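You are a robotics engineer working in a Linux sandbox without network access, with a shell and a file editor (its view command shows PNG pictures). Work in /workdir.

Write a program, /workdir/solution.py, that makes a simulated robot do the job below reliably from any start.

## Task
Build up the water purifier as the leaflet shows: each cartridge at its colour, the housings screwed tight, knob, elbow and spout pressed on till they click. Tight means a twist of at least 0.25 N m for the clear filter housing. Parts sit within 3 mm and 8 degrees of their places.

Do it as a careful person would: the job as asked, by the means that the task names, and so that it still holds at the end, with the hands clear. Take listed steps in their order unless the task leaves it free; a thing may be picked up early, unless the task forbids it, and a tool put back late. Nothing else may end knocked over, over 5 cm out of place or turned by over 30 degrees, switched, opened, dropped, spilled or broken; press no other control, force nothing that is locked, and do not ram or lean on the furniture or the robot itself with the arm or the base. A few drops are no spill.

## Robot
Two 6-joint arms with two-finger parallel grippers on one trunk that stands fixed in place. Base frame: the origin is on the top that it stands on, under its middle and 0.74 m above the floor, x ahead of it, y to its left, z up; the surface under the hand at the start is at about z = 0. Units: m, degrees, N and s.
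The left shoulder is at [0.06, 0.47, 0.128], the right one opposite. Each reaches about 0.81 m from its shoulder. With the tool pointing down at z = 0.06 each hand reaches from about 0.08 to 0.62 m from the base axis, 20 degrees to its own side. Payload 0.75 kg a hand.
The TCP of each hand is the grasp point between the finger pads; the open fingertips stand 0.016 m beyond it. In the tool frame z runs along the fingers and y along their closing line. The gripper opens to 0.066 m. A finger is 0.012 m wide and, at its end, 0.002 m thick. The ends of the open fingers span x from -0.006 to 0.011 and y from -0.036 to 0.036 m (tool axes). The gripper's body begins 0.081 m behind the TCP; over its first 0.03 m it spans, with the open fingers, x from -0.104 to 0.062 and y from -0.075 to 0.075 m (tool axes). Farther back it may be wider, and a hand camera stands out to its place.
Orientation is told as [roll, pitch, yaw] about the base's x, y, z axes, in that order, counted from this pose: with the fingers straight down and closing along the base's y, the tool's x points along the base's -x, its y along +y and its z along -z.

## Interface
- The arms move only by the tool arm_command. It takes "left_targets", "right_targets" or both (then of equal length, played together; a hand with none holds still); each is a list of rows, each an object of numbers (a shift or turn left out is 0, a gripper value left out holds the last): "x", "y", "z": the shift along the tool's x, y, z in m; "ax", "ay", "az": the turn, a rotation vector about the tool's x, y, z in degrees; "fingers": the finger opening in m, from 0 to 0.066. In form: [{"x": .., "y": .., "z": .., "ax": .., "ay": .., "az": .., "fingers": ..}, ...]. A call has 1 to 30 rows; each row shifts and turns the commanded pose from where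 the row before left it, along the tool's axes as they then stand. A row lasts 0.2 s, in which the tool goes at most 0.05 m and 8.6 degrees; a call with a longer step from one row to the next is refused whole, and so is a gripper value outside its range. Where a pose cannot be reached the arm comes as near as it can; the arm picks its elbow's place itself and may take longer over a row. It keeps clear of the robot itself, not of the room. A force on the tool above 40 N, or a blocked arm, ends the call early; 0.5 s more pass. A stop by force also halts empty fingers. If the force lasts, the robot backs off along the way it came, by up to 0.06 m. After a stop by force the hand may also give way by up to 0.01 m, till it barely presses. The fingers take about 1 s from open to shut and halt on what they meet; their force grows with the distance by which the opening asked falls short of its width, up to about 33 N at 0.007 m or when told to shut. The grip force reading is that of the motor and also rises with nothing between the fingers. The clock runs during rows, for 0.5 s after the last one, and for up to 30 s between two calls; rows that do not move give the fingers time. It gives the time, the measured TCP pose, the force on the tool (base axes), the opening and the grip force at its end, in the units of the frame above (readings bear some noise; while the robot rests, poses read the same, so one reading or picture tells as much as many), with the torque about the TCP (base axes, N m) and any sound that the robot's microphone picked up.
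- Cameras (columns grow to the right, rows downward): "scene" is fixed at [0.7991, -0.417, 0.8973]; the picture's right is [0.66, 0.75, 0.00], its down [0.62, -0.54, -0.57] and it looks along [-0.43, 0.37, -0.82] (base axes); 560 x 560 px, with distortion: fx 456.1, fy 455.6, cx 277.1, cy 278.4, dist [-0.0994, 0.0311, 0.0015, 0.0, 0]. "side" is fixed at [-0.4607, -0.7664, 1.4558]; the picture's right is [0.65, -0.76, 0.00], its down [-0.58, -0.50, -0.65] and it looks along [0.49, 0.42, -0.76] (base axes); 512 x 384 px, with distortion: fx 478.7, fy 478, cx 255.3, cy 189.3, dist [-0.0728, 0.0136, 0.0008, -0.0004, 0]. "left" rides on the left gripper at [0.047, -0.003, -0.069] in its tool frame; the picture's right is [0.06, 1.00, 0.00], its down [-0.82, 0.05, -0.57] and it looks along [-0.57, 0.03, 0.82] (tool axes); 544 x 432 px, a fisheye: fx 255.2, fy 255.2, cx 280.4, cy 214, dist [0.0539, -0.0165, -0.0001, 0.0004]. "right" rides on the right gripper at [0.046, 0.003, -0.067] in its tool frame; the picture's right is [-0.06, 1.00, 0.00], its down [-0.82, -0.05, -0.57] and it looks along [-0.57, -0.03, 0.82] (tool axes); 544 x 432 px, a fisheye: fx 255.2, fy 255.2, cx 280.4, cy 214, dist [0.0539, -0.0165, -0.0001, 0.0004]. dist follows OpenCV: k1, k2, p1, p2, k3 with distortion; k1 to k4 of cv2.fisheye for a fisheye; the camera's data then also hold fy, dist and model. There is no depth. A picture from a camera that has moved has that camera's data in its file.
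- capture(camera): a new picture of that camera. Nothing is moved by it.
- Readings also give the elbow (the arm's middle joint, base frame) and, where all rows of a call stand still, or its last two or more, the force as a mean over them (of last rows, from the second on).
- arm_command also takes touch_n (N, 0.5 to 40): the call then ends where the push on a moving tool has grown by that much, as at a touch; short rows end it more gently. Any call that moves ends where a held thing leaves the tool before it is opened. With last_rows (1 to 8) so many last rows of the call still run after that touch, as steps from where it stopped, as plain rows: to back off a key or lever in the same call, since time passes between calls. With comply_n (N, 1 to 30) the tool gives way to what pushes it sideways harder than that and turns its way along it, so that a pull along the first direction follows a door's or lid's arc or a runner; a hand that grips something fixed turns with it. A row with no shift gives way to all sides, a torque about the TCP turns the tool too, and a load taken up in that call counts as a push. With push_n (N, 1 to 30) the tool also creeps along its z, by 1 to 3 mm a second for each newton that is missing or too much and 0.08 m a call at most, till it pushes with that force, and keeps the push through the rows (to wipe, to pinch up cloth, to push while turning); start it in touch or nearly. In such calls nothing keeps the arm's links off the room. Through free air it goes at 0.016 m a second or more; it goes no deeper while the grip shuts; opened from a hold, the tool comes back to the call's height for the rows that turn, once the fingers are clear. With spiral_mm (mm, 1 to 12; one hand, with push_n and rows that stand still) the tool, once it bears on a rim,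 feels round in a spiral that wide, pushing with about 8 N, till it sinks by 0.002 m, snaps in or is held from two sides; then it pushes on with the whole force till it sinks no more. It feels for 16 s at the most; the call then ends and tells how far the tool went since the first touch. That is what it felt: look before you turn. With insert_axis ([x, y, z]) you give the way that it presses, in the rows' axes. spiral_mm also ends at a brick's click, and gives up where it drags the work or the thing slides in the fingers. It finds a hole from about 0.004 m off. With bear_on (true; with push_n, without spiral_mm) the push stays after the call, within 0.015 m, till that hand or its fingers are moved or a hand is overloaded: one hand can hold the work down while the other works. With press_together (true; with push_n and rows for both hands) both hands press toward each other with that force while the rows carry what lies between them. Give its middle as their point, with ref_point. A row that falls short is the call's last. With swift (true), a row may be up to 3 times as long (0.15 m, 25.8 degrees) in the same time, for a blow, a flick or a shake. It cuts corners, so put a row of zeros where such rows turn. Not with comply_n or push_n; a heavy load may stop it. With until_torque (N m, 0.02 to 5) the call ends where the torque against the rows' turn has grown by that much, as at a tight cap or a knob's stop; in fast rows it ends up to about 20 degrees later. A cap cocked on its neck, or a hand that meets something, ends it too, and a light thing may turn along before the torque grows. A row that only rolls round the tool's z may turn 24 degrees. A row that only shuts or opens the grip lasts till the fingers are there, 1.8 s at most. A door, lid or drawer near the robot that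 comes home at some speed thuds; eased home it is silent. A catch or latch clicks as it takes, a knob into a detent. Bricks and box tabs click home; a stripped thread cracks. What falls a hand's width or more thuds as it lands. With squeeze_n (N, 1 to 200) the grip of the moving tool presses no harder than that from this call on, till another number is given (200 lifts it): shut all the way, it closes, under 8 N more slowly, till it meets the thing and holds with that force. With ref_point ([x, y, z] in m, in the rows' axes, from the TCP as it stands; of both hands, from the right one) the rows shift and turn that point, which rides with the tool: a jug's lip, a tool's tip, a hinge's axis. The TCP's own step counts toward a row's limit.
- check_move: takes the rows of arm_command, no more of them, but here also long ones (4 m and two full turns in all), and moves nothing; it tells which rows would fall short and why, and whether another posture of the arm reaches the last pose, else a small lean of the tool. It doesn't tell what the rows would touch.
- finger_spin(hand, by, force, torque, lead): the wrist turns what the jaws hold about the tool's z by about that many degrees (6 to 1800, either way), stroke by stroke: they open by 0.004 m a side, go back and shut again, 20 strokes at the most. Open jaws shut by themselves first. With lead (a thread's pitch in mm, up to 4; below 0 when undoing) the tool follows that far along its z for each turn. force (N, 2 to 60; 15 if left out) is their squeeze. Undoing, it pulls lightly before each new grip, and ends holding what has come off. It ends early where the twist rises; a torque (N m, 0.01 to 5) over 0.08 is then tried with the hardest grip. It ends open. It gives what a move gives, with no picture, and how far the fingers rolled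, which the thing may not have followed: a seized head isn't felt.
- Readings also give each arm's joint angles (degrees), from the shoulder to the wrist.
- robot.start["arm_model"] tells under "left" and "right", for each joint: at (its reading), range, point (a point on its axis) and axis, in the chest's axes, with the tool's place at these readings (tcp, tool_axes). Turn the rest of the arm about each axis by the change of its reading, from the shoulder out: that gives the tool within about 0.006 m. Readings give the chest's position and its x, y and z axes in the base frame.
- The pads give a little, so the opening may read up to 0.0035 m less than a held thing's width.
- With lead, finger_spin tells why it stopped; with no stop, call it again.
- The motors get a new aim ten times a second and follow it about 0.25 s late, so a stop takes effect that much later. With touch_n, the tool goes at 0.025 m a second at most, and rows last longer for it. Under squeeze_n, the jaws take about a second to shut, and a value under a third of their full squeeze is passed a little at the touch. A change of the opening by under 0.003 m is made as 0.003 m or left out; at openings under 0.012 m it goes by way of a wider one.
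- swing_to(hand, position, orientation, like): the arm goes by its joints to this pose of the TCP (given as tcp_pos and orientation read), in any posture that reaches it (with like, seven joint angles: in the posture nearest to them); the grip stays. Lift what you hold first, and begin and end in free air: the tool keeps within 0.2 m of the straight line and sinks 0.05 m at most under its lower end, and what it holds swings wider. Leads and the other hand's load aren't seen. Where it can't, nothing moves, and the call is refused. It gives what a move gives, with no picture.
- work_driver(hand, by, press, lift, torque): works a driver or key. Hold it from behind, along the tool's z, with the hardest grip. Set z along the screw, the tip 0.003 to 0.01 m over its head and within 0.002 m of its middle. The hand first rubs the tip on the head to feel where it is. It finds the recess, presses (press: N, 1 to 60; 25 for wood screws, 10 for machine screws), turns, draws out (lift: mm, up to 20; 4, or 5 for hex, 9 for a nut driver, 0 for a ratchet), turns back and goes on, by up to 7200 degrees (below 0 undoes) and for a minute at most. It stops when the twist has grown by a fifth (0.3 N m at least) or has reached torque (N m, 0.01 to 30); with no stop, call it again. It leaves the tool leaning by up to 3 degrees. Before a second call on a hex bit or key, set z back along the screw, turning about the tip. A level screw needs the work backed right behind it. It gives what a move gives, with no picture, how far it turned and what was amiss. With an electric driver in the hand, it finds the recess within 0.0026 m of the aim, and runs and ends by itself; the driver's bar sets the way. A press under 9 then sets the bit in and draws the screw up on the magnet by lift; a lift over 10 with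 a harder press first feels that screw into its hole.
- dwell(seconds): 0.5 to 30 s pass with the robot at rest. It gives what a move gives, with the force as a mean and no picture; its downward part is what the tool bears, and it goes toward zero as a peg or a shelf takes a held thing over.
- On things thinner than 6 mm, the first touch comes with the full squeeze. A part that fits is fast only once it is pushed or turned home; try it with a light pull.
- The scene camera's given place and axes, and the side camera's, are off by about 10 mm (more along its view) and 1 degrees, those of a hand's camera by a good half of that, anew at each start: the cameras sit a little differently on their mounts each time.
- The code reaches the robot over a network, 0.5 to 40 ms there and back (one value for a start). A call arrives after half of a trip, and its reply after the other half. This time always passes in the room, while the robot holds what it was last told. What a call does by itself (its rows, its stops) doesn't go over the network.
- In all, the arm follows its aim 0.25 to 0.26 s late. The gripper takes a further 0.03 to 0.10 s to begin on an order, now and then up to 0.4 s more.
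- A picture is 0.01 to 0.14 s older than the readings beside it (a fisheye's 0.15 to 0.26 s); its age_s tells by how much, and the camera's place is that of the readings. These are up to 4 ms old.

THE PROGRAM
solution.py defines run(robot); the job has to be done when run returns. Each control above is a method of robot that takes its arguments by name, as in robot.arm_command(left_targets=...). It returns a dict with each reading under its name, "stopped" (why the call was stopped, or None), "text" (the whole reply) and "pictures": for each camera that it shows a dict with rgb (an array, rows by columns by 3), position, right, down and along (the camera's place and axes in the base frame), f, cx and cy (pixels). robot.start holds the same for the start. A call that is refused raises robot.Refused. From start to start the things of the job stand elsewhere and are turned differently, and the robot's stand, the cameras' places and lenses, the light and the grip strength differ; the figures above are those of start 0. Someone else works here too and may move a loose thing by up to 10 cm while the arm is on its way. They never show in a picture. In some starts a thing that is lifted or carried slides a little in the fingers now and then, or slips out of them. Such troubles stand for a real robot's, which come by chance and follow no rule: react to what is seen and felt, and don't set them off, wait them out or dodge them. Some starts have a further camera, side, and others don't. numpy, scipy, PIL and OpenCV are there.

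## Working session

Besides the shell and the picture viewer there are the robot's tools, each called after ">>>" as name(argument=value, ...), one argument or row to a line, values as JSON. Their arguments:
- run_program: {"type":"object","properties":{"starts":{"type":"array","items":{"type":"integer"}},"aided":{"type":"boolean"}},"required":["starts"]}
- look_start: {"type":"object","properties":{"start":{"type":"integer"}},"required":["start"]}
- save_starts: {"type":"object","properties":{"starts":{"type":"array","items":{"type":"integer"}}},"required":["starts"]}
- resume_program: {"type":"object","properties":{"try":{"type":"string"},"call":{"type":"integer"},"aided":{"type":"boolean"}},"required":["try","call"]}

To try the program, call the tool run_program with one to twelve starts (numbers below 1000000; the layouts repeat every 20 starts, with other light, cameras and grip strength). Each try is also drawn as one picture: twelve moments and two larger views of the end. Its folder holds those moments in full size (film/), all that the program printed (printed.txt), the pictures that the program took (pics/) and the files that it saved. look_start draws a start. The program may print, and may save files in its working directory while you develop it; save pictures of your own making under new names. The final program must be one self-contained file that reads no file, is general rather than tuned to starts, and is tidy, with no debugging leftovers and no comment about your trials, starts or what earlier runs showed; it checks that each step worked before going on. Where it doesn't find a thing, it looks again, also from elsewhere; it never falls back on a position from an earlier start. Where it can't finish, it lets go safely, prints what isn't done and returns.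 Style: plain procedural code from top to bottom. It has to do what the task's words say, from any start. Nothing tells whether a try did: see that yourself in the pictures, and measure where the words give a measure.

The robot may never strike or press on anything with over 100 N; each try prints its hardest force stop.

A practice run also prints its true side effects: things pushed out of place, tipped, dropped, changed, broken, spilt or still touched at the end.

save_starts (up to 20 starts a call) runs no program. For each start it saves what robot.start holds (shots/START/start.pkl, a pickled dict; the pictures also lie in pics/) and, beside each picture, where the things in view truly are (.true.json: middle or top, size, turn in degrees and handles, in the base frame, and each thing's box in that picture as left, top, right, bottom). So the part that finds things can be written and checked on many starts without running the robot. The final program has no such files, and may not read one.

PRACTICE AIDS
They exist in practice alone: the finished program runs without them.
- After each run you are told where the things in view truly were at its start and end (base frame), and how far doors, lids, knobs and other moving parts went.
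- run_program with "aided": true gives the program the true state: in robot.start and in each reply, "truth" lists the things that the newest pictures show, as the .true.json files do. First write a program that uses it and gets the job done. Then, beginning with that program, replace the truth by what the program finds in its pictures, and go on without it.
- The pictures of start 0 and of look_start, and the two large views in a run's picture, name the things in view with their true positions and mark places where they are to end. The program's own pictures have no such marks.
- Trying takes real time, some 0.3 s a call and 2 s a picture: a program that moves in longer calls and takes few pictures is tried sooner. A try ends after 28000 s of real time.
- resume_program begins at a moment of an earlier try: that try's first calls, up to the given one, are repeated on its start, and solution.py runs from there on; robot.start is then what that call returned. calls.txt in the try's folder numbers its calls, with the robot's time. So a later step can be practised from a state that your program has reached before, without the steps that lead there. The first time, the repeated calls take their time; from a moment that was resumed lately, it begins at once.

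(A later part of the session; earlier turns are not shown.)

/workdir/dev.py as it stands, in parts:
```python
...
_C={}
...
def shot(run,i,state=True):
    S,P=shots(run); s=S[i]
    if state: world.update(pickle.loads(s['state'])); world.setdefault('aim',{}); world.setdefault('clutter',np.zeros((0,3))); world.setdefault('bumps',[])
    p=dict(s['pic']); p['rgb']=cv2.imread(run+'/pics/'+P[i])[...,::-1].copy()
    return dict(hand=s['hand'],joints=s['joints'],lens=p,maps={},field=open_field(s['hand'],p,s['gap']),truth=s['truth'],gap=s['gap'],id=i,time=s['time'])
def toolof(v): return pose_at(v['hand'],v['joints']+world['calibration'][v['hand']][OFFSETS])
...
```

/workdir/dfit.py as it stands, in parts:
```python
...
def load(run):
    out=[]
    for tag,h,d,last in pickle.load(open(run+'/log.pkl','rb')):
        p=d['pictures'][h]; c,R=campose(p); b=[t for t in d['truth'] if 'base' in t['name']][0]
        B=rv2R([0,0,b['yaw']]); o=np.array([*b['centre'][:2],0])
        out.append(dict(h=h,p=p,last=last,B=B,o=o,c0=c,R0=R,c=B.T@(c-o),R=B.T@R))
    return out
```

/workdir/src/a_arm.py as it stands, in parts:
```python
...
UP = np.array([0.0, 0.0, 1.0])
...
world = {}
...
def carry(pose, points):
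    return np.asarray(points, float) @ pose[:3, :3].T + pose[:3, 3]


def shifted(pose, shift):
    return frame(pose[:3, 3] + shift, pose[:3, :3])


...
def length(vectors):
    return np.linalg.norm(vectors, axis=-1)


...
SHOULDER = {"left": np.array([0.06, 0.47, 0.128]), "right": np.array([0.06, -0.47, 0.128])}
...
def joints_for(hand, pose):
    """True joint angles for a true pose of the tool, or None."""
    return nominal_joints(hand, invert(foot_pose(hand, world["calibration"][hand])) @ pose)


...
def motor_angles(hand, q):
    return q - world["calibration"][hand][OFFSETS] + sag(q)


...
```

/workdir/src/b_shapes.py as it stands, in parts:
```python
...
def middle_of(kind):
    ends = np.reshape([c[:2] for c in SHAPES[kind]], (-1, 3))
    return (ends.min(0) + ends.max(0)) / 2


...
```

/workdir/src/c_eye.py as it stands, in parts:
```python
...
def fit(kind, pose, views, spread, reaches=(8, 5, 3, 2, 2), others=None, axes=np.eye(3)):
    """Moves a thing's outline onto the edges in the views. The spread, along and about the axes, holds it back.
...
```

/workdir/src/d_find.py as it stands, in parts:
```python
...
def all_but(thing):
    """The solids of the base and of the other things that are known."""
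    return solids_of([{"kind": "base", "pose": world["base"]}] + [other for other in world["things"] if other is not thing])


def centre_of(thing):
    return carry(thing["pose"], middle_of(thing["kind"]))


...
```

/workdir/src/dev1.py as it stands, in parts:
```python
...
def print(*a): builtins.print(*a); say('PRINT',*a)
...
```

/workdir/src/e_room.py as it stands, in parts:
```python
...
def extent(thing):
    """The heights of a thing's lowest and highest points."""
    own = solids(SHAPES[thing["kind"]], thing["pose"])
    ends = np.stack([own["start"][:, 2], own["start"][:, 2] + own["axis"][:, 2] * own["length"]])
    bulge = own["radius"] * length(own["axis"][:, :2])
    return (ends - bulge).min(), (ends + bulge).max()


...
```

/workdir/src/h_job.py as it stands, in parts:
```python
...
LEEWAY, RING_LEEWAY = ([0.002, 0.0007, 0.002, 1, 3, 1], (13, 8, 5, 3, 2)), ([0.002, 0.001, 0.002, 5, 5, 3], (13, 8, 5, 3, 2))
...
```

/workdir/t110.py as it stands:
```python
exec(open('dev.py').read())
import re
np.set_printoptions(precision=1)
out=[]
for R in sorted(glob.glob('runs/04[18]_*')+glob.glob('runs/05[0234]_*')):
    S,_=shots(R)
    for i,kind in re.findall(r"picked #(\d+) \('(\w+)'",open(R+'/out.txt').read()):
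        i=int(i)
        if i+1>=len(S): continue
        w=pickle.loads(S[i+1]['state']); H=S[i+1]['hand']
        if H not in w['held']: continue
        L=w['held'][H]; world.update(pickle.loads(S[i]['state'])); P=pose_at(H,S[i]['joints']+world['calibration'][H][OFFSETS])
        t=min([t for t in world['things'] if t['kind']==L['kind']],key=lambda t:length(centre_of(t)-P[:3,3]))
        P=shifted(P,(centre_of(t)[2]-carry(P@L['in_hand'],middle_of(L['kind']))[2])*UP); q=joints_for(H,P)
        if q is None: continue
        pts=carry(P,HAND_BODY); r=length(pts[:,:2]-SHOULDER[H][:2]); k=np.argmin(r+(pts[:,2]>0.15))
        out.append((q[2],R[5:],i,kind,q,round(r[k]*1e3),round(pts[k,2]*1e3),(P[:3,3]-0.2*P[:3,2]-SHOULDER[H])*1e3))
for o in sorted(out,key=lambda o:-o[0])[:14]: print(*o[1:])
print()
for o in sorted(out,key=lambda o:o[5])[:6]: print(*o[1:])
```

```bash
cd /workdir && cat dev.py; cat src/dev1.py; grep -l refit_load t*.py
```

```text
exec(open('off.py').read())
import os
_C={}
def shots(run):
    if run not in _C:
        S=pickle.load(open(run+'/shots.pkl','rb'))
        P=sorted([f for f in os.listdir(run+'/pics') if f.endswith('.png') and f.split('_')[1][:-4] in HANDS and int(f.split('_')[0])>0],key=lambda f:int(f.split('_')[0]))
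        if len(P)!=len(S): print('pics',len(P),'shots',len(S)); P=P[-len(S):]
        _C[run]=S,P
    return _C[run]
def shot(run,i,state=True):
    S,P=shots(run); s=S[i]
    if state: world.update(pickle.loads(s['state'])); world.setdefault('aim',{}); world.setdefault('clutter',np.zeros((0,3))); world.setdefault('bumps',[])
    p=dict(s['pic']); p['rgb']=cv2.imread(run+'/pics/'+P[i])[...,::-1].copy()
    return dict(hand=s['hand'],joints=s['joints'],lens=p,maps={},field=open_field(s['hand'],p,s['gap']),truth=s['truth'],gap=s['gap'],id=i,time=s['time'])
def toolof(v): return pose_at(v['hand'],v['joints']+world['calibration'][v['hand']][OFFSETS])
def label(img,t): cv2.putText(img,str(t),(3,14),0,0.5,(0,255,255),1); return img
NAME={'base':'base','black':'black filter','holder':'#'}
def tru(v,kind,near):
    T=[t for t in v['truth'] or [] if NAME.get(kind,kind) in t['name']]
    return min(T,key=lambda t:length(np.array(t['centre'])-near)) if T else None
def show(v,kind,pose,others=None,half=70,s=3):
    pts,px,nr,ti=outline(v,kind,pose,others); off,cl=find_edges(v,px,nr,ti,2)
    ok=cl&(abs(off)<1.5)
    return label(crop(v,carry(pose,middle_of(kind)),half,s,[px[ok],px[~ok]]),v['id'])
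def guess(v,kind):
    h=v['hand']
    if h in world['held'] and world['held'][h]['kind']==kind: return toolof(v)@world['held'][h]['in_hand'],all_but(None),True
    t=min([t for t in world['things'] if t['kind']==kind],key=lambda t:length(centre_of(t)-toolof(v)[:3,3])); return t['pose'],all_but(t),False
def vs_truth(run,i,kind,spread=[0.003]*3+[3]*3):
    v=shot(run,i); pose,others,held=guess(v,kind); c=carry(pose,middle_of(kind))
    b=tru(v,'base',c); g=(world['base'][:3,3]-b['centre'])*[1,1,0] if b else np.zeros(3); t=tru(v,kind,c-g)
    pose=shifted(pose,t['centre']+g-c)
    r=fit(kind,pose,[v],spread,(10,6,4,3,2),others)
    return v,r,others,(carry(r['pose'],middle_of(kind))-g-t['centre'])*1e3
def overlay(R,i,kinds=('base','load'),s=1):
    v=shot(R,i); im=big(v,s); h=v['hand']; L=None
    if h in world['held']: L={'kind':world['held'][h]['kind'],'pose':toolof(v)@world['held'][h]['in_hand']}
    items=[]
    for k in kinds:
        if k=='base': items.append(('base',world['base'],solids_of([L]) if L else None))
        elif k=='load':
            if L: items.append((L['kind'],L['pose'],all_but(None)))
        else: items+=[(k,t['pose'],all_but(t)) for t in world['things'] if t['kind']==k]
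    for k,P,o in items:
        try: pts,px,nr,ti=outline(v,k,P,o)
        except Exception: continue
        if not len(px): continue
        off,cl=find_edges(v,px,nr,ti,2); ok=cl&(abs(off)<1.5); dots(im,px[ok],s,(0,255,0)); dots(im,px[~ok],s,(0,0,255))
    return label(im,f'{R[-2:]}:{i}')
def sheet_of(ims,n=3,f='m.png'):
    ims=ims+[0*ims[0]]*(-len(ims)%n); cv2.imwrite(f,np.vstack([np.hstack(ims[k:k+n]) for k in range(0,len(ims),n)]))

# ======== development only ========
import pickle, time, traceback, builtins, base64, zlib
np.set_printoptions(suppress=True,linewidth=220,precision=1)
OUT=open('out.txt','w'); DEV={'truth':None,'n':0}; SHOTS=[]
def now(): return world['reply'].get('time_s',0)
def say(*a): builtins.print(f'{now():6.1f}',*a,file=OUT,flush=True)
def print(*a): builtins.print(*a); say('PRINT',*a)
NAME={'base':'base','black':'black filter','holder':'#'}
def truth(kind,near=None):
    T=[t for t in DEV['truth'] or [] if NAME.get(kind,kind) in t['name']]
    if T and near is not None: return min(T,key=lambda t:length(np.array(t['centre'])-near))
    return T[0] if T else None
def tbase():
    b=truth('base')
    if b: DEV['base']=flat_pose(*b['centre'][:2],b['yaw'])
    return DEV.get('base')
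def tilt(p): return np.degrees(np.arccos(np.clip(p[2,2],-1,1)))
def cmp(kind,pose):
    c=carry(pose,middle_of(kind)); s=f'{kind} {c*1e3} y{bearing(pose[:,0]):.0f} t{tilt(pose):.0f}'
    B=tbase()
    if B is not None:
        g=world['base'][:3,3]-B[:3,3]; t=truth(kind,c-g)
        if t: s+=f" | err {(c-g-t['centre'])*1e3} y{t['yaw']} t{t['tilt']}"
    return s
def onb(kind,pose):
    c=carry(pose,middle_of(kind)); s=f'onbase {carry(invert(world["base"]),c)*1e3} t{tilt(pose):.1f}'; B=tbase()
    if B is not None:
        t=truth(kind,c)
        if t: s+=f" | true {carry(invert(B),t['centre'])*1e3} y{wrap(t['yaw']-bearing(B[:,0])):.0f} t{t['tilt']} z{t['foot_top_z']}"
    return s
def force(h): r=world['reply']; return f"F{r[h+'_contact_force']} T{r[h+'_wrist_torque']} g{r[h+'_finger_gap']}"
def after(name,fn):
    old=globals()[name]
    def new(*a,**k):
        r=old(*a,**k)
        try: fn(r,*a,**k)
        except Exception: say('LOGERR',name,traceback.format_exc()[-300:])
        return r
    globals()[name]=new
def before(name,fn):
    old=globals()[name]
    def new(*a,**k):
        fn(*a,**k); return old(*a,**k)
    globals()[name]=new
def _call(r,name,**k):
    DEV['n']+=1
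    if r.get('truth'): DEV['truth']=r['truth']
    if r['stopped'] or r.get('heard'): say('  !',name,(r['stopped'] or '')[:110],r.get('heard') or '')
    if 'spiral_mm' in k: say('  spiral',r['text'][-260:].replace('\n',' '))
    if 'short' in r['text'] or 'reach' in r['text']: say('  text',[l for l in r['text'].split('\n') if 'short' in l or 'reach' in l][0][:200])
after('call',_call)
def _look(v,h):
    v['id']=len(SHOTS); SHOTS.append(dict(hand=h,joints=v['joints'],gap=finger_gap(h),time=now(),pic={k:x for k,x in v['lens'].items() if k!='rgb'},truth=DEV['truth'],
       state=pickle.dumps({k:world.get(k) for k in('calibration','mount','white','base','things','fitted','held','leaflet','wanted','decoys','begun')})))
after('look',_look)
FITS=[]
def _fit(r,kind,*a,**k): FITS.append((kind,round(r['share'],2),r['support']))
after('fit',_fit)
def bcmp():
    B=tbase(); b=world['base']
    return f"base {b[:2,3]*1e3} {bearing(b[:,0]):.1f}"+(f" | true {B[:2,3]*1e3} {bearing(B[:,0]):.0f}" if B is not None else '')
after('calibrate',lambda s,n:say('calibrated',len(world['sightings']),f"norm {length(np.concatenate([world['calibration'][h]/CALIBRATION_SPREAD for h in HANDS])):.1f}",bcmp()))
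after('search',lambda r,v:say('search',f'#{v[0]["id"]}',*[f"{t['kind'][:4]}{t['odds']}:{t['merit']:.2f}@{centre_of(t)[:2]*1e3//1}" for t in world['things']]))
after('choose_places',lambda r:say('places',r[0]*1e3,r[1][:2,3]*1e3,round(bearing(r[1][:,0]))))
after('plan_drag',lambda r,p:say('drag plan',len(r[1]),len(p)-1))
after('drag',lambda r,*a:say('dragged',bcmp()))
after('seek_base',lambda r:say('seek',bcmp()))
after('read_labels',lambda r,v:say('labels',r))
after('examine',lambda r,t:say(' examine',f'#{len(SHOTS)-2}',r,cmp(t['kind'],t['pose']),f"share {t.get('share',0):.2f}",t.get('racked') or '',FITS[-5:] if not r else ''))
after('plan',lambda l,t,g:say(' plan',l['hand'],f"cost {l['cost']:.1f} final {l['final']} tilts",*[round(180-tilt(l[k]@l['grasp']['pose'])) for k in('before','after') if l[k] is not None],'point',l['grasp']['point']*1e3))
after('pick',lambda r,t,l:say(' picked',f'#{len(SHOTS)-1}',FITS[-1],cmp(t['kind'],load_of(l['hand'])['pose']),'g',finger_gap(l['hand'])))
def _rl0(h,v,b): DEV['ih']=world['held'][h]['in_hand'].copy()
def _rl(r,h,v,bb):
    l=load_of(h); a,b=DEV['ih'],world['held'][h]['in_hand']; m=middle_of(l['kind'])
    say('  load',f'#{v["id"]}',[f[1:] for f in FITS[-7 if bb else -3:] if f[0]==l['kind']][-1 if l['kind']=='ring' else 0:],'d',(carry(b,m)-carry(a,m))*1e3,spin_of(b[:3,:3]@a[:3,:3].T))
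before('refit_load',_rl0); after('refit_load',_rl)
def _rb0(v,o=None): DEV['b0']=world['base'].copy()
before('refit_base',_rb0)
after('refit_base',lambda r,v,o=None:say('  base',f'#{v["id"]}',FITS[-1][1:],FITS[-1][1] and round(FITS[-1][2]/FITS[-1][1]),'d',(r['pose'][:3,3]-DEV['b0'][:3,3])*1e3,f"{wrap(bearing(r['pose'][:,0])-bearing(DEV['b0'][:,0])):.1f}"))
def lcmp(h): l=load_of(h); return onb(l['kind'],l['pose'])
after('line_up',lambda g,l,a=0:say(' lined up',lcmp(l['hand'])))
after('feel_down',lambda r,h,g,w:say('  felt',f'{r*1e3:.1f} wanted {w*1e3:.1f}',(carry(tool(h),foot_of(h))-carry(g,foot_of(h)))[:2]*1e3,force(h)) if r>=w else None)
after('note_clutter',lambda r,s,t:say('  holders',[(centre_of(t)*1e3).round().tolist() for t in world['things'] if t['kind']=='holder']) if t['kind'] in SNAPS else None)
after('lower',lambda g,l:say(' lowered',lcmp(l['hand']),force(l['hand'])))
after('bear_down',lambda r,h,g,p,f:say('  bear',f,(carry(tool(h),p)-carry(g,p))*1e3,force(h),(truth(world['begun'],carry(g,p)) or {}).get('foot_top_z')))
after('release',lambda t,h:say(' released',onb(t['kind'],t['pose'])))
def _cmd(r,rows,**k):
    for h,R in rows.items():
        if set(R[0])<={'az','z'} and R[0] and (len(R)==1 or r['stopped']): say('  twist',f'{joints(h)[5]:.1f} z{tool(h)[2,3]*1e3:.1f}',force(h),(truth('housing',tool(h)[:3,3]) or {}).get('foot_top_z'))
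after('command',_cmd)
after('screw_tight',lambda h,t,s:say(' screwed',onb('housing',world['base']@s),bcmp()))
after('thread_holds',lambda r,h:say('  thread',r,f'z{tool(h)[2,3]*1e3:.1f}',force(h),(truth('housing',tool(h)[:3,3]) or {}).get('foot_top_z')))
after('twist',lambda r,h,k:say('  stroke',r,k,f'{joints(h)[5]:.1f} z{tool(h)[2,3]*1e3:.1f}',force(h),(truth('housing',tool(h)[:3,3]) or {}).get('foot_top_z')))
after('push_spout',lambda h,t,s:say(' pushed',onb(t['kind'],world['base']@s)))
after('push_home',lambda h,t,s:say(' pushed',onb(t['kind'],world['base']@s)))
ATTEMPTS=5
after('turn_in',lambda r,s,t:say('  turn',round(r,1),onb(t['kind'],t['pose'])) if t['kind'] not in ROUND else None)
after('sits_in',lambda r,k,p,s,h:say('  sits',r,(carry(invert(s)@p,middle_of(k))-middle_of(k))*1e3,spin_of((invert(s)@p)[:3,:3]) if k not in ROUND else round(tilt(p))) if length(p[:3,3]-s[:3,3])<0.03 else None)
after('confirm',lambda r,h,t,s,*a:say(' CONFIRMED' if not a else ' placed',r,FITS[-1],onb(t['kind'],t['pose'])))
def snapshot(tag):
    w={k:v for k,v in world.items() if k not in('robot','reply','sheet')}
    if 'sheet' in world:
        s=world['sheet']; w['sheet']=dict(cells=s['cells'].astype(np.float32),views=[],rays={0:[],1:[]},layers={k:tuple(np.round(x,1) for x in layer(s,k[0],k[1]*CELL)) for k in(('plain',1),('wood',0))}); drop_maps(s['views'])
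    open(f'w_{now():.1f}.pkz','wb').write(zlib.compress(pickle.dumps((w,DEV.get('colours'),DEV.get('step',0)))))
def _build(name,kind,seat):
    say('=====',name,f'cpu {time.process_time():.0f} calls {DEV["n"]} pics {len(SHOTS)}'); snapshot(name); DEV['step']=DEV.get('step',0)+1
    if DEV['step']>LAST_STEP: raise Trouble('dev stop')
before('build_on',_build)
after('prepare',lambda c:DEV.update(colours=c))
real_run=run
def run(robot):
    global begin,prepare,steps
    DEV['truth']=robot.start.get('truth'); key=min(SAVED,key=lambda k:abs(float(k)-robot.start['time_s'])) if SAVED and robot.start['time_s']>50 else None
    if key in SAVED:
        w,colours,step=pickle.loads(zlib.decompress(base64.b85decode(SAVED[key]))); DEV.update(colours=colours,step=step); all_steps=steps
        begin=lambda robot:world.update({'clutter':np.zeros((0,3)),**w},robot=robot,reply=robot.start); prepare=lambda:colours; steps=lambda c:all_steps(c)[step:]
    try: real_run(robot)
    except Exception: say(traceback.format_exc()); raise
    finally:
        say('END',f'cpu {time.process_time():.0f} calls {DEV["n"]} pics {len(SHOTS)}'); pickle.dump(SHOTS,open('shots.pkl','wb'))
```

```bash
cd /workdir && cat > t120.py <<'EOF'
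exec(open('dev.py').read())
import re,sys
np.set_printoptions(precision=1,suppress=True)
for R in sorted(glob.glob('runs/055_*'))[:2]+sorted(glob.glob('runs/054_*'))[:1]:
    txt=open(R+'/out.txt').read()
    for i in re.findall(r"load #(\d+) [^\n]*\n[^\n]*\n[^\n]*lined up",txt):
        v=shot(R,int(i)); h=v['hand']; L=world['held'][h]; kind=L['kind']
        if kind not in ('housing','white','black','orange','spout'): continue
        pose=toolof(v); P=pose@L['in_hand']; others=all_but(None)
        if kind=='spout' and P[:3,2]@pose[:3,2]<-0.9: continue
        sp,re_=LEEWAY; row=[]
        g=carry(P,L['grasp']['point'])
        for s in (0,0.015,0.02,0.027,0.034):
            B=shifted(P,s*UP)
            f=[fit(kind,shifted(B,-d*UP),[v],sp,re_,others,pose[:3,:3]) for d in (0,0.005,0.01)]
            k=int(np.argmax([r['support']/(r['shown']+3) for r in f]-np.array([0,.07,.07])))
            row.append(f"{f[k]['share']:.2f}/{(carry(f[k]['pose'],middle_of(kind))-carry(P,middle_of(kind)))[2]*1e3:+.0f}")
        low=[]
        for d in (0.016,0.022,0.028,0.034):
            r=fit(kind,shifted(P,-d*UP),[v],sp,re_,others,pose[:3,:3]); low.append(f"{r['share']:.2f}/{(carry(r['pose'],middle_of(kind))-carry(P,middle_of(kind)))[2]*1e3:+.0f}")
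        print(R[5:],i,kind,round(float(np.degrees(np.arccos(-pose[2,2])))),*row,'| too low:',*low)
EOF
time python3 t120.py
```

```text
055_start117 89 white 0 0.93/+0 0.95/+1 0.50/+8 0.51/+23 0.67/+33 | too low: 0.52/-15 0.37/-21 0.48/-29 0.43/-34
055_start117 95 black 0 0.69/+0 0.57/+9 0.57/+9 0.61/+27 0.52/+29 | too low: 0.39/-15 0.35/-22 0.43/-29 0.42/-34
055_start117 101 orange 1 0.96/+0 0.95/+1 0.40/+20 0.44/+21 0.38/+34 | too low: 0.44/-15 0.33/-22 0.52/-28 0.42/-32
055_start117 125 housing 14 0.92/+0 0.70/+6 0.60/+8 0.42/+27 0.55/+34 | too low: 0.36/-15 0.36/-21 0.35/-28 0.34/-35
055_start117 133 housing 62 0.73/+0 0.66/+4 0.46/+10 0.35/+27 0.32/+33 | too low: 0.46/-15 0.53/-21 0.40/-29 0.35/-33
055_start117 140 housing 60 0.72/+0 0.56/+10 0.56/+10 0.43/+17 0.30/+33 | too low: 0.31/-17 0.40/-22 0.35/-26 0.34/-33
055_start118 89 white 0 0.98/+1 0.95/+2 0.40/+19 0.40/+28 0.62/+30 | too low: 0.42/-15 0.51/-21 0.48/-28 0.45/-34
055_start118 95 black 1 0.67/+0 0.67/+1 0.56/+10 0.38/+27 0.39/+24 | too low: 0.37/-15 0.37/-22 0.38/-28 0.38/-34
055_start118 102 orange 2 0.94/+0 0.94/+1 0.48/+9 0.28/+27 0.36/+33 | too low: 0.35/-16 0.45/-22 0.45/-29 0.46/-33
055_start118 128 housing 44 0.86/-0 0.35/+15 0.38/+21 0.38/+19 0.35/+33 | too low: 0.44/-15 0.36/-21 0.40/-28 0.36/-34
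055_start118 135 housing 31 0.83/-0 0.39/+4 0.17/+10 0.09/+27 0.00/+34 | too low: 0.55/-16 0.83/-19 0.31/-28 0.22/-33
055_start118 143 housing 61 0.56/-0 0.53/+6 0.50/+19 0.39/+27 0.48/+29 | too low: 0.29/-16 0.28/-21 0.33/-29 0.33/-34
054_start107 91 white 1 0.95/+1 0.67/+8 0.67/+8 0.70/+26 0.82/+34 | too low: 0.43/-16 0.43/-21 0.41/-28 0.42/-34
054_start107 97 black 1 0.66/+0 0.60/+16 0.60/+16 0.54/+16 0.50/+34 | too low: 0.40/-15 0.44/-22 0.44/-28 0.43/-34
054_start107 103 orange 1 0.93/+0 0.52/+8 0.52/+8 0.46/+26 0.47/+34 | too low: 0.30/-17 0.44/-22 0.40/-27 0.42/-34
054_start107 129 housing 14 0.78/-0 0.62/+5 0.57/+8 0.36/+27 0.42/+34 | too low: 0.36/-16 0.30/-21 0.34/-29 0.31/-34
054_start107 136 housing 60 0.69/+0 0.39/+13 0.39/+13 0.32/+26 0.32/+29 | too low: 0.41/-15 0.38/-22 0.44/-28 0.42/-33
054_start107 147 housing 44 0.60/-0 0.38/+15 0.40/+20 0.45/+26 0.39/+28 | too low: 0.50/-15 0.50/-20 0.50/-27 0.50/-35
real	0m3.949s
user	0m3.766s
sys	0m0.166s
```

```bash
cd /workdir && cat > t121.py <<'EOF'
exec(open('dev.py').read())
import re,sys
np.set_printoptions(precision=1,suppress=True)
res=[]
for R in sorted(glob.glob('runs/05[2345]_*')):
    txt=open(R+'/out.txt').read()
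    for i in re.findall(r"load #(\d+) ",txt):
        v=shot(R,int(i)); h=v['hand']; L=world['held'][h]; kind=L['kind']
        if kind not in ('housing','white','black','orange','spout'): continue
        pose=toolof(v); P=pose@L['in_hand']; others=all_but(None)
        if kind=='spout' and P[:3,2]@pose[:3,2]<-0.9: continue
        sp,re_=LEEWAY
        g=carry(P,L['grasp']['point']); top=extent({'kind':kind,'pose':P})[1]-g[2]
        ds=[0,0.005,0.01]+list(np.arange(0.016,min(top,0.032)+0.008,0.006))
        for s in (0,0.015,0.021,0.029):
            if s>top+0.005: continue
            B=shifted(P,s*UP)
            f=[fit(kind,shifted(B,-d*UP),[v],sp,re_,others,pose[:3,:3]) for d in ds]
            res.append((R,i,kind,s,[(r['support']/(r['shown']+3),r['share'],r['support'],(carry(r['pose'],middle_of(kind))-carry(P,middle_of(kind)))[2]*1e3) for r in f]))
    _C.clear()
pickle.dump(res,open('t121.pkl','wb'))
EOF
time python3 t121.py; cat > t122.py <<'EOF'
import pickle,numpy as np
res=pickle.load(open('t121.pkl','rb'))
for dd in (9,0.07,0.1,0.13,0.16,0.2):
    out={}
    for R,i,kind,s,f in res:
        f=np.array(f); d=np.array([0,.07,.07]+[dd]*(len(f)-3)); k=np.argmax(f[:,0]-d)
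        ok=f[k,1]>0.5 and f[k,2]>9
        e=f[k,3] if ok else s*1e3
        out.setdefault(s,[]).append(abs(e)<6)
        if s==0 and k>2 and ok and dd in(0.1,): print(R,i,kind,f[:3].round(2).tolist(),f[k].round(2))
    print(dd,{s:f'{np.mean(v):.2f} of {len(v)}' for s,v in out.items()})
EOF
python3 t122.py
```

```text
9 {0: '1.00 of 276', 0.015: '0.72 of 274', 0.021: '0.00 of 274', 0.029: '0.00 of 149'}
0.07 {0: '0.99 of 276', 0.015: '0.97 of 274', 0.021: '0.98 of 274', 0.029: '0.96 of 149'}
runs/055_start119 129 housing [[0.31, 0.33, 28.0, 1.19], [0.41, 0.43, 38.0, -5.82], [0.34, 0.35, 33.0, -7.35]] [  0.77   0.8   67.   -31.27]
runs/055_start119 130 housing [[0.34, 0.35, 31.0, 1.2], [0.48, 0.49, 43.0, -5.48], [0.33, 0.34, 31.0, -11.77]] [  0.8    0.83  68.   -32.27]
runs/055_start119 131 housing [[0.31, 0.32, 29.0, 0.93], [0.34, 0.35, 32.0, -7.25], [0.39, 0.4, 37.0, -7.91]] [  0.6    0.62  60.   -33.9 ]
runs/055_start119 132 housing [[0.37, 0.38, 33.0, 0.67], [0.37, 0.38, 34.0, -6.42], [0.38, 0.4, 36.0, -6.9]] [  0.68   0.71  65.   -33.56]
0.1 {0: '0.99 of 276', 0.015: '0.96 of 274', 0.021: '0.97 of 274', 0.029: '0.96 of 149'}
0.13 {0: '0.99 of 276', 0.015: '0.95 of 274', 0.021: '0.97 of 274', 0.029: '0.96 of 149'}
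0.16 {0: '0.99 of 276', 0.015: '0.94 of 274', 0.021: '0.93 of 274', 0.029: '0.94 of 149'}
0.2 {0: '0.99 of 276', 0.015: '0.92 of 274', 0.021: '0.87 of 274', 0.029: '0.93 of 149'}
real	1m1.442s
user	1m0.752s
sys	0m0.354s
```

```bash
cd /workdir && python3 t110.py 2>&1 | cut -c1-200; cat > t123.py <<'EOF'
exec(open('dev.py').read())
np.set_printoptions(precision=1,suppress=True)
R='runs/055_start126'
for i in (137,141):
    v=shot(R,i); P=toolof(v); t=min([t for t in world['things'] if t['kind']=='housing'],key=lambda t:length(centre_of(t)-P[:3,3]))
    print(i,P[:3,3]*1e3,v['joints'])
    for dz in (0,0.02,0.04,0.05,0.06):
        Q=shifted(P,-dz*UP); q=joints_for('right',Q); print(dz,Q[:3,3]*1e3,q,motor_angles('right',q),(Q[:3,3]-0.2*Q[:3,2]-SHOULDER['right'])*1e3)
EOF
python3 t123.py; sed -n 222,250p runs/055_start126/out.txt | cut -c1-200
```

```text
054_start122 144 housing [ 15.9 -13.2 154.  -58.2  29.   70.7] 158 147 [172.5  48.7  72.6]
053_start102 149 housing [-14.4 -12.4 153.9  59.9  18.2 124.1] 122 92 [174.8 -45.7  71.1]
053_start113 130 housing [  11.6   -3.7  153.1 -100.8   28.6  -44.3] 156 52 [189.2  38.1  43.4]
052_start106 271 housing [  14.5  -11.7  153.1  -59.    27.3 -110.2] 114 100 [178.8  47.8  69.8]
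052_start110 81 ring [  1.3 -19.9 152.1   0.4  48.4 -89.2] 100 112 [176.    5.7 101.8]
050_start111 75 ring [-15.6 -19.1 151.3  -1.   47.4  75.3] 100 134 [173.6 -45.  101.6]
053_start131 83 ring [-15.7 -19.  151.2  -0.9  47.6  74.8] 100 134 [173.9 -45.6 101. ]
052_start106 211 ring [-15.  -18.2 151.   -0.5  47.3  74.7] 104 132 [176.7 -49.2  99. ]
041_start77 80 ring [-16.2 -17.7 150.9   0.4  46.2  73.2] 105 130 [176.3 -49.1  98.1]
041_start78 80 ring [-16.7 -17.7 150.4   0.2  46.7  73.8] 107 132 [178.  -51.2  99.3]
052_start112 101 ring [-14.3 -18.3 150.2  -0.5  47.8  76.4] 107 110 [180.6 -48.1 100.3]
048_start97 80 ring [-15.1 -17.2 150.1  -0.6  47.3  75.2] 107 108 [180.8 -46.7  99.4]
054_start115 171 knob [ 16.9 -16.1 150.   -1.3  30.7   2.9] 156 106 [181.1  51.8  95.6]
041_start82 101 ring [-15.5 -16.8 149.9  -0.7  46.7  76. ] 110 132 [182.  -50.1  99.6]

050_start111 75 ring [-15.6 -19.1 151.3  -1.   47.4  75.3] 100 134 [173.6 -45.  101.6]
052_start110 81 ring [  1.3 -19.9 152.1   0.4  48.4 -89.2] 100 112 [176.    5.7 101.8]
053_start131 83 ring [-15.7 -19.  151.2  -0.9  47.6  74.8] 100 134 [173.9 -45.6 101. ]
048_start94 145 knob [ 36.2 -12.5 149.7   1.3  57.9   5.3] 103 106 [159.6 115.6  85.4]
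052_start106 211 ring [-15.  -18.2 151.   -0.5  47.3  74.7] 104 132 [176.7 -49.2  99. ]
041_start77 80 ring [-16.2 -17.7 150.9   0.4  46.2  73.2] 105 130 [176.3 -49.1  98.1]
137 [ 329.7 -480.    84.2] [  13.5  -22.4  148.4  -37.5   38.3 -125.7]
0 [ 329.7 -480.    84.2] [  14.9  -22.2  148.3  -41.2   37.6 -130.3] [  13.5  -22.8  148.   -37.5   38.3 -125.7] [178.1  49.1 123.9]
0.02 [ 329.7 -480.    64.2] [  14.9  -18.6  150.4  -46.7   33.6 -123.6] [  13.6  -19.3  150.1  -43.    34.2 -119. ] [178.1  49.1 103.9]
0.04 [ 329.7 -480.    44.2] [  14.9  -14.5  152.2  -54.1   29.8 -114.9] [  13.6  -15.2  152.   -50.4   30.4 -110.3] [178.1  49.1  83.9]
0.05 [ 329.7 -480.    34.2] [  14.9  -12.2  153.   -58.7   28.1 -109.6] [  13.6  -12.9  152.8  -55.    28.7 -105. ] [178.1  49.1  73.9]
0.06 [ 329.7 -480.    24.2] [  14.9   -9.8  153.7  -64.    26.6 -103.6] [ 13.6 -10.5 153.5 -60.3  27.2 -99. ] [178.1  49.1  63.9]
141 [ 330.  -479.6   85.1] [  13.7  -22.6  148.4  -37.7   38.4 -125.7]
0 [ 330.  -479.6   85.1] [  15.   -22.3  148.3  -41.4   37.6 -130.4] [  13.7  -23.   148.   -37.7   38.3 -125.7] [177.6  49.4 124.4]
0.02 [ 330.  -479.6   65.1] [  15.   -18.8  150.4  -46.9   33.6 -123.6] [  13.7  -19.4  150.2  -43.2   34.2 -119. ] [177.6  49.4 104.4]
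0.04 [ 330.  -479.6   45.1] [  15.1  -14.7  152.3  -54.3   29.8 -114.8] [  13.7  -15.3  152.   -50.6   30.5 -110.2] [177.6  49.4  84.4]
0.05 [ 330.  -479.6   35.1] [  15.1  -12.4  153.1  -58.9   28.1 -109.6] [  13.7  -13.1  152.8  -55.2   28.8 -105. ] [177.6  49.4  74.4]
0.06 [ 330.  -479.6   25.1] [  15.1  -10.   153.7  -64.2   26.6 -103.6] [ 13.7 -10.7 153.5 -60.5  27.3 -99. ] [177.6  49.4  64.4]
1005.8  plan right cost 4.9 final True tilts 33 60 point [ 0.  0. 60.]
1016.2   text right hand out of reach, approached as far as the arm can: row 6 (row 6: the arm would meet the robot's body; short by 0.007 m and 0.0 degrees)
1016.2 PRINT housing 3: the robot is in its own way
1025.0   base #142 (0.85, 86) 101 d [-0.  -0.  -0.7] 0.1
1025.0 seek base [250.5   4.6] -6.7 | true [249.   5.] -7
1033.4  examine #143 True housing [ 336.8 -481.7   27.8] y-8 t90 | err [ 1.4  0.6 -0.2] y-8.0 t90 share 0.83  
1033.4  plan right cost 6.1 final False tilts 21 15 point [ 0.  0. 82.]
1046.6  picked #145 ('housing', 0.84, 85) housing [ 337.  -480.5   58. ] y-97 t90 | err [-1.5  0.9 -1. ] y79.0 t88 g 0.0538
1054.9   load #146 [(0.85, 33), (0.71, 29), (0.38, 23)] d [0.7 0.6 0.4] [ 0.3  0.2 -1. ]
1059.0  lined up onbase [  32.3 -272.6   47.4] t89.9 | true [  31.3 -271.2   48. ] y-159 t87 z[0.013, 0.082]
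1060.6  lowered onbase [  31.8 -274.1   30.4] t89.9 | true [  31.5 -273.2   32. ] y-146 t89 z[-0.001, 0.064] F[-0.9, -0.7, 6.8] T[-0.09, 0.21, 0.16] g0.0538
1063.8  released onbase [  31.8 -274.1   30.4] t89.9 | true [  31.5 -273.2   32. ] y-145 t90 z[-0.001, 0.065]
1069.0  examine #147 True housing [ 248.2 -269.6   32.7] y-66 t88 | err [-0.3  0.7  0.7] y-152.0 t90 share 0.67  
1069.0  plan right cost 2.0 final True tilts 43 45 point [ 0.  0. 82.]
1078.9  picked #149 ('housing', 0.75, 82) housing [ 249.1 -269.8   60.5] y-55 t87 | err [ 1.6 -0.4  1.5] y-154.0 t89 g 0.0546
1080.2   ! swing_to stopped (right hand): the held thing left the tool; the commanded pose is now the measured one 
1080.2 PRINT housing 3: stopped (right hand): the held thing left the tool; the commanded pose is now the measured one
1084.2  released onbase [  40.9 -266.9  147.8] t87.9 | true [  48.9 -275.1   32. ] y45 t90 z[0.002, 0.062]
1088.6   base #150 (0.87, 88) 101 d [ 0.1  0.  -0.6] 0.0
1088.6 seek base [250.6   4.7] -6.7 | true [249.   5.] -7
1099.0  examine #151 True housing [ 266.  -274.6   31.6] y58 t90 | err [ 0.5 -0.3 -0.4] y38.0 t90 share 0.78  
1099.0  plan right cost 2.2 final True tilts 45 45 point [ 0.  0. 82.]
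1115.3  picked #153 ('housing', 0.72, 78) housing [ 265.6 -277.1   60.3] y-75 t88 | err [ 1.   0.2 -0.7] y68.0 t89 g 0.0554
1121.8   load #154 [(0.77, 62), (0.76, 61), (0.31, 22)] d [-1.   0.2  5.9] [-0.  -8.8  0. ]
1121.8   base #154 (0.0, 0) 0.0 d [0. 0. 0.] 0.0
1126.2   load #155 [(0.63, 51), (0.69, 56), (0.45, 38)] d [-0.4 -0.5  0.4] [-0.3  0.4  0.3]
1126.2   base #155 (1.0, 4) 4 d [-0.1 -1.3 -0.2] -0.3
1129.2  lined up onbase [ 87.9  26.9 203.7] t0.1 | true [ 87.3  27.8 203. ] y-91 t1 z[0.146, 0.261]
1138.8  lowered onbase [ 88.8  25.6 100.6] t0.4 | true [ 88.2  28.  101. ] y-91 t0 z[0.044, 0.158] F[-0.9, -1.4, 4.5] T[-0.3, 0.07, 0.07] g0.0554
```

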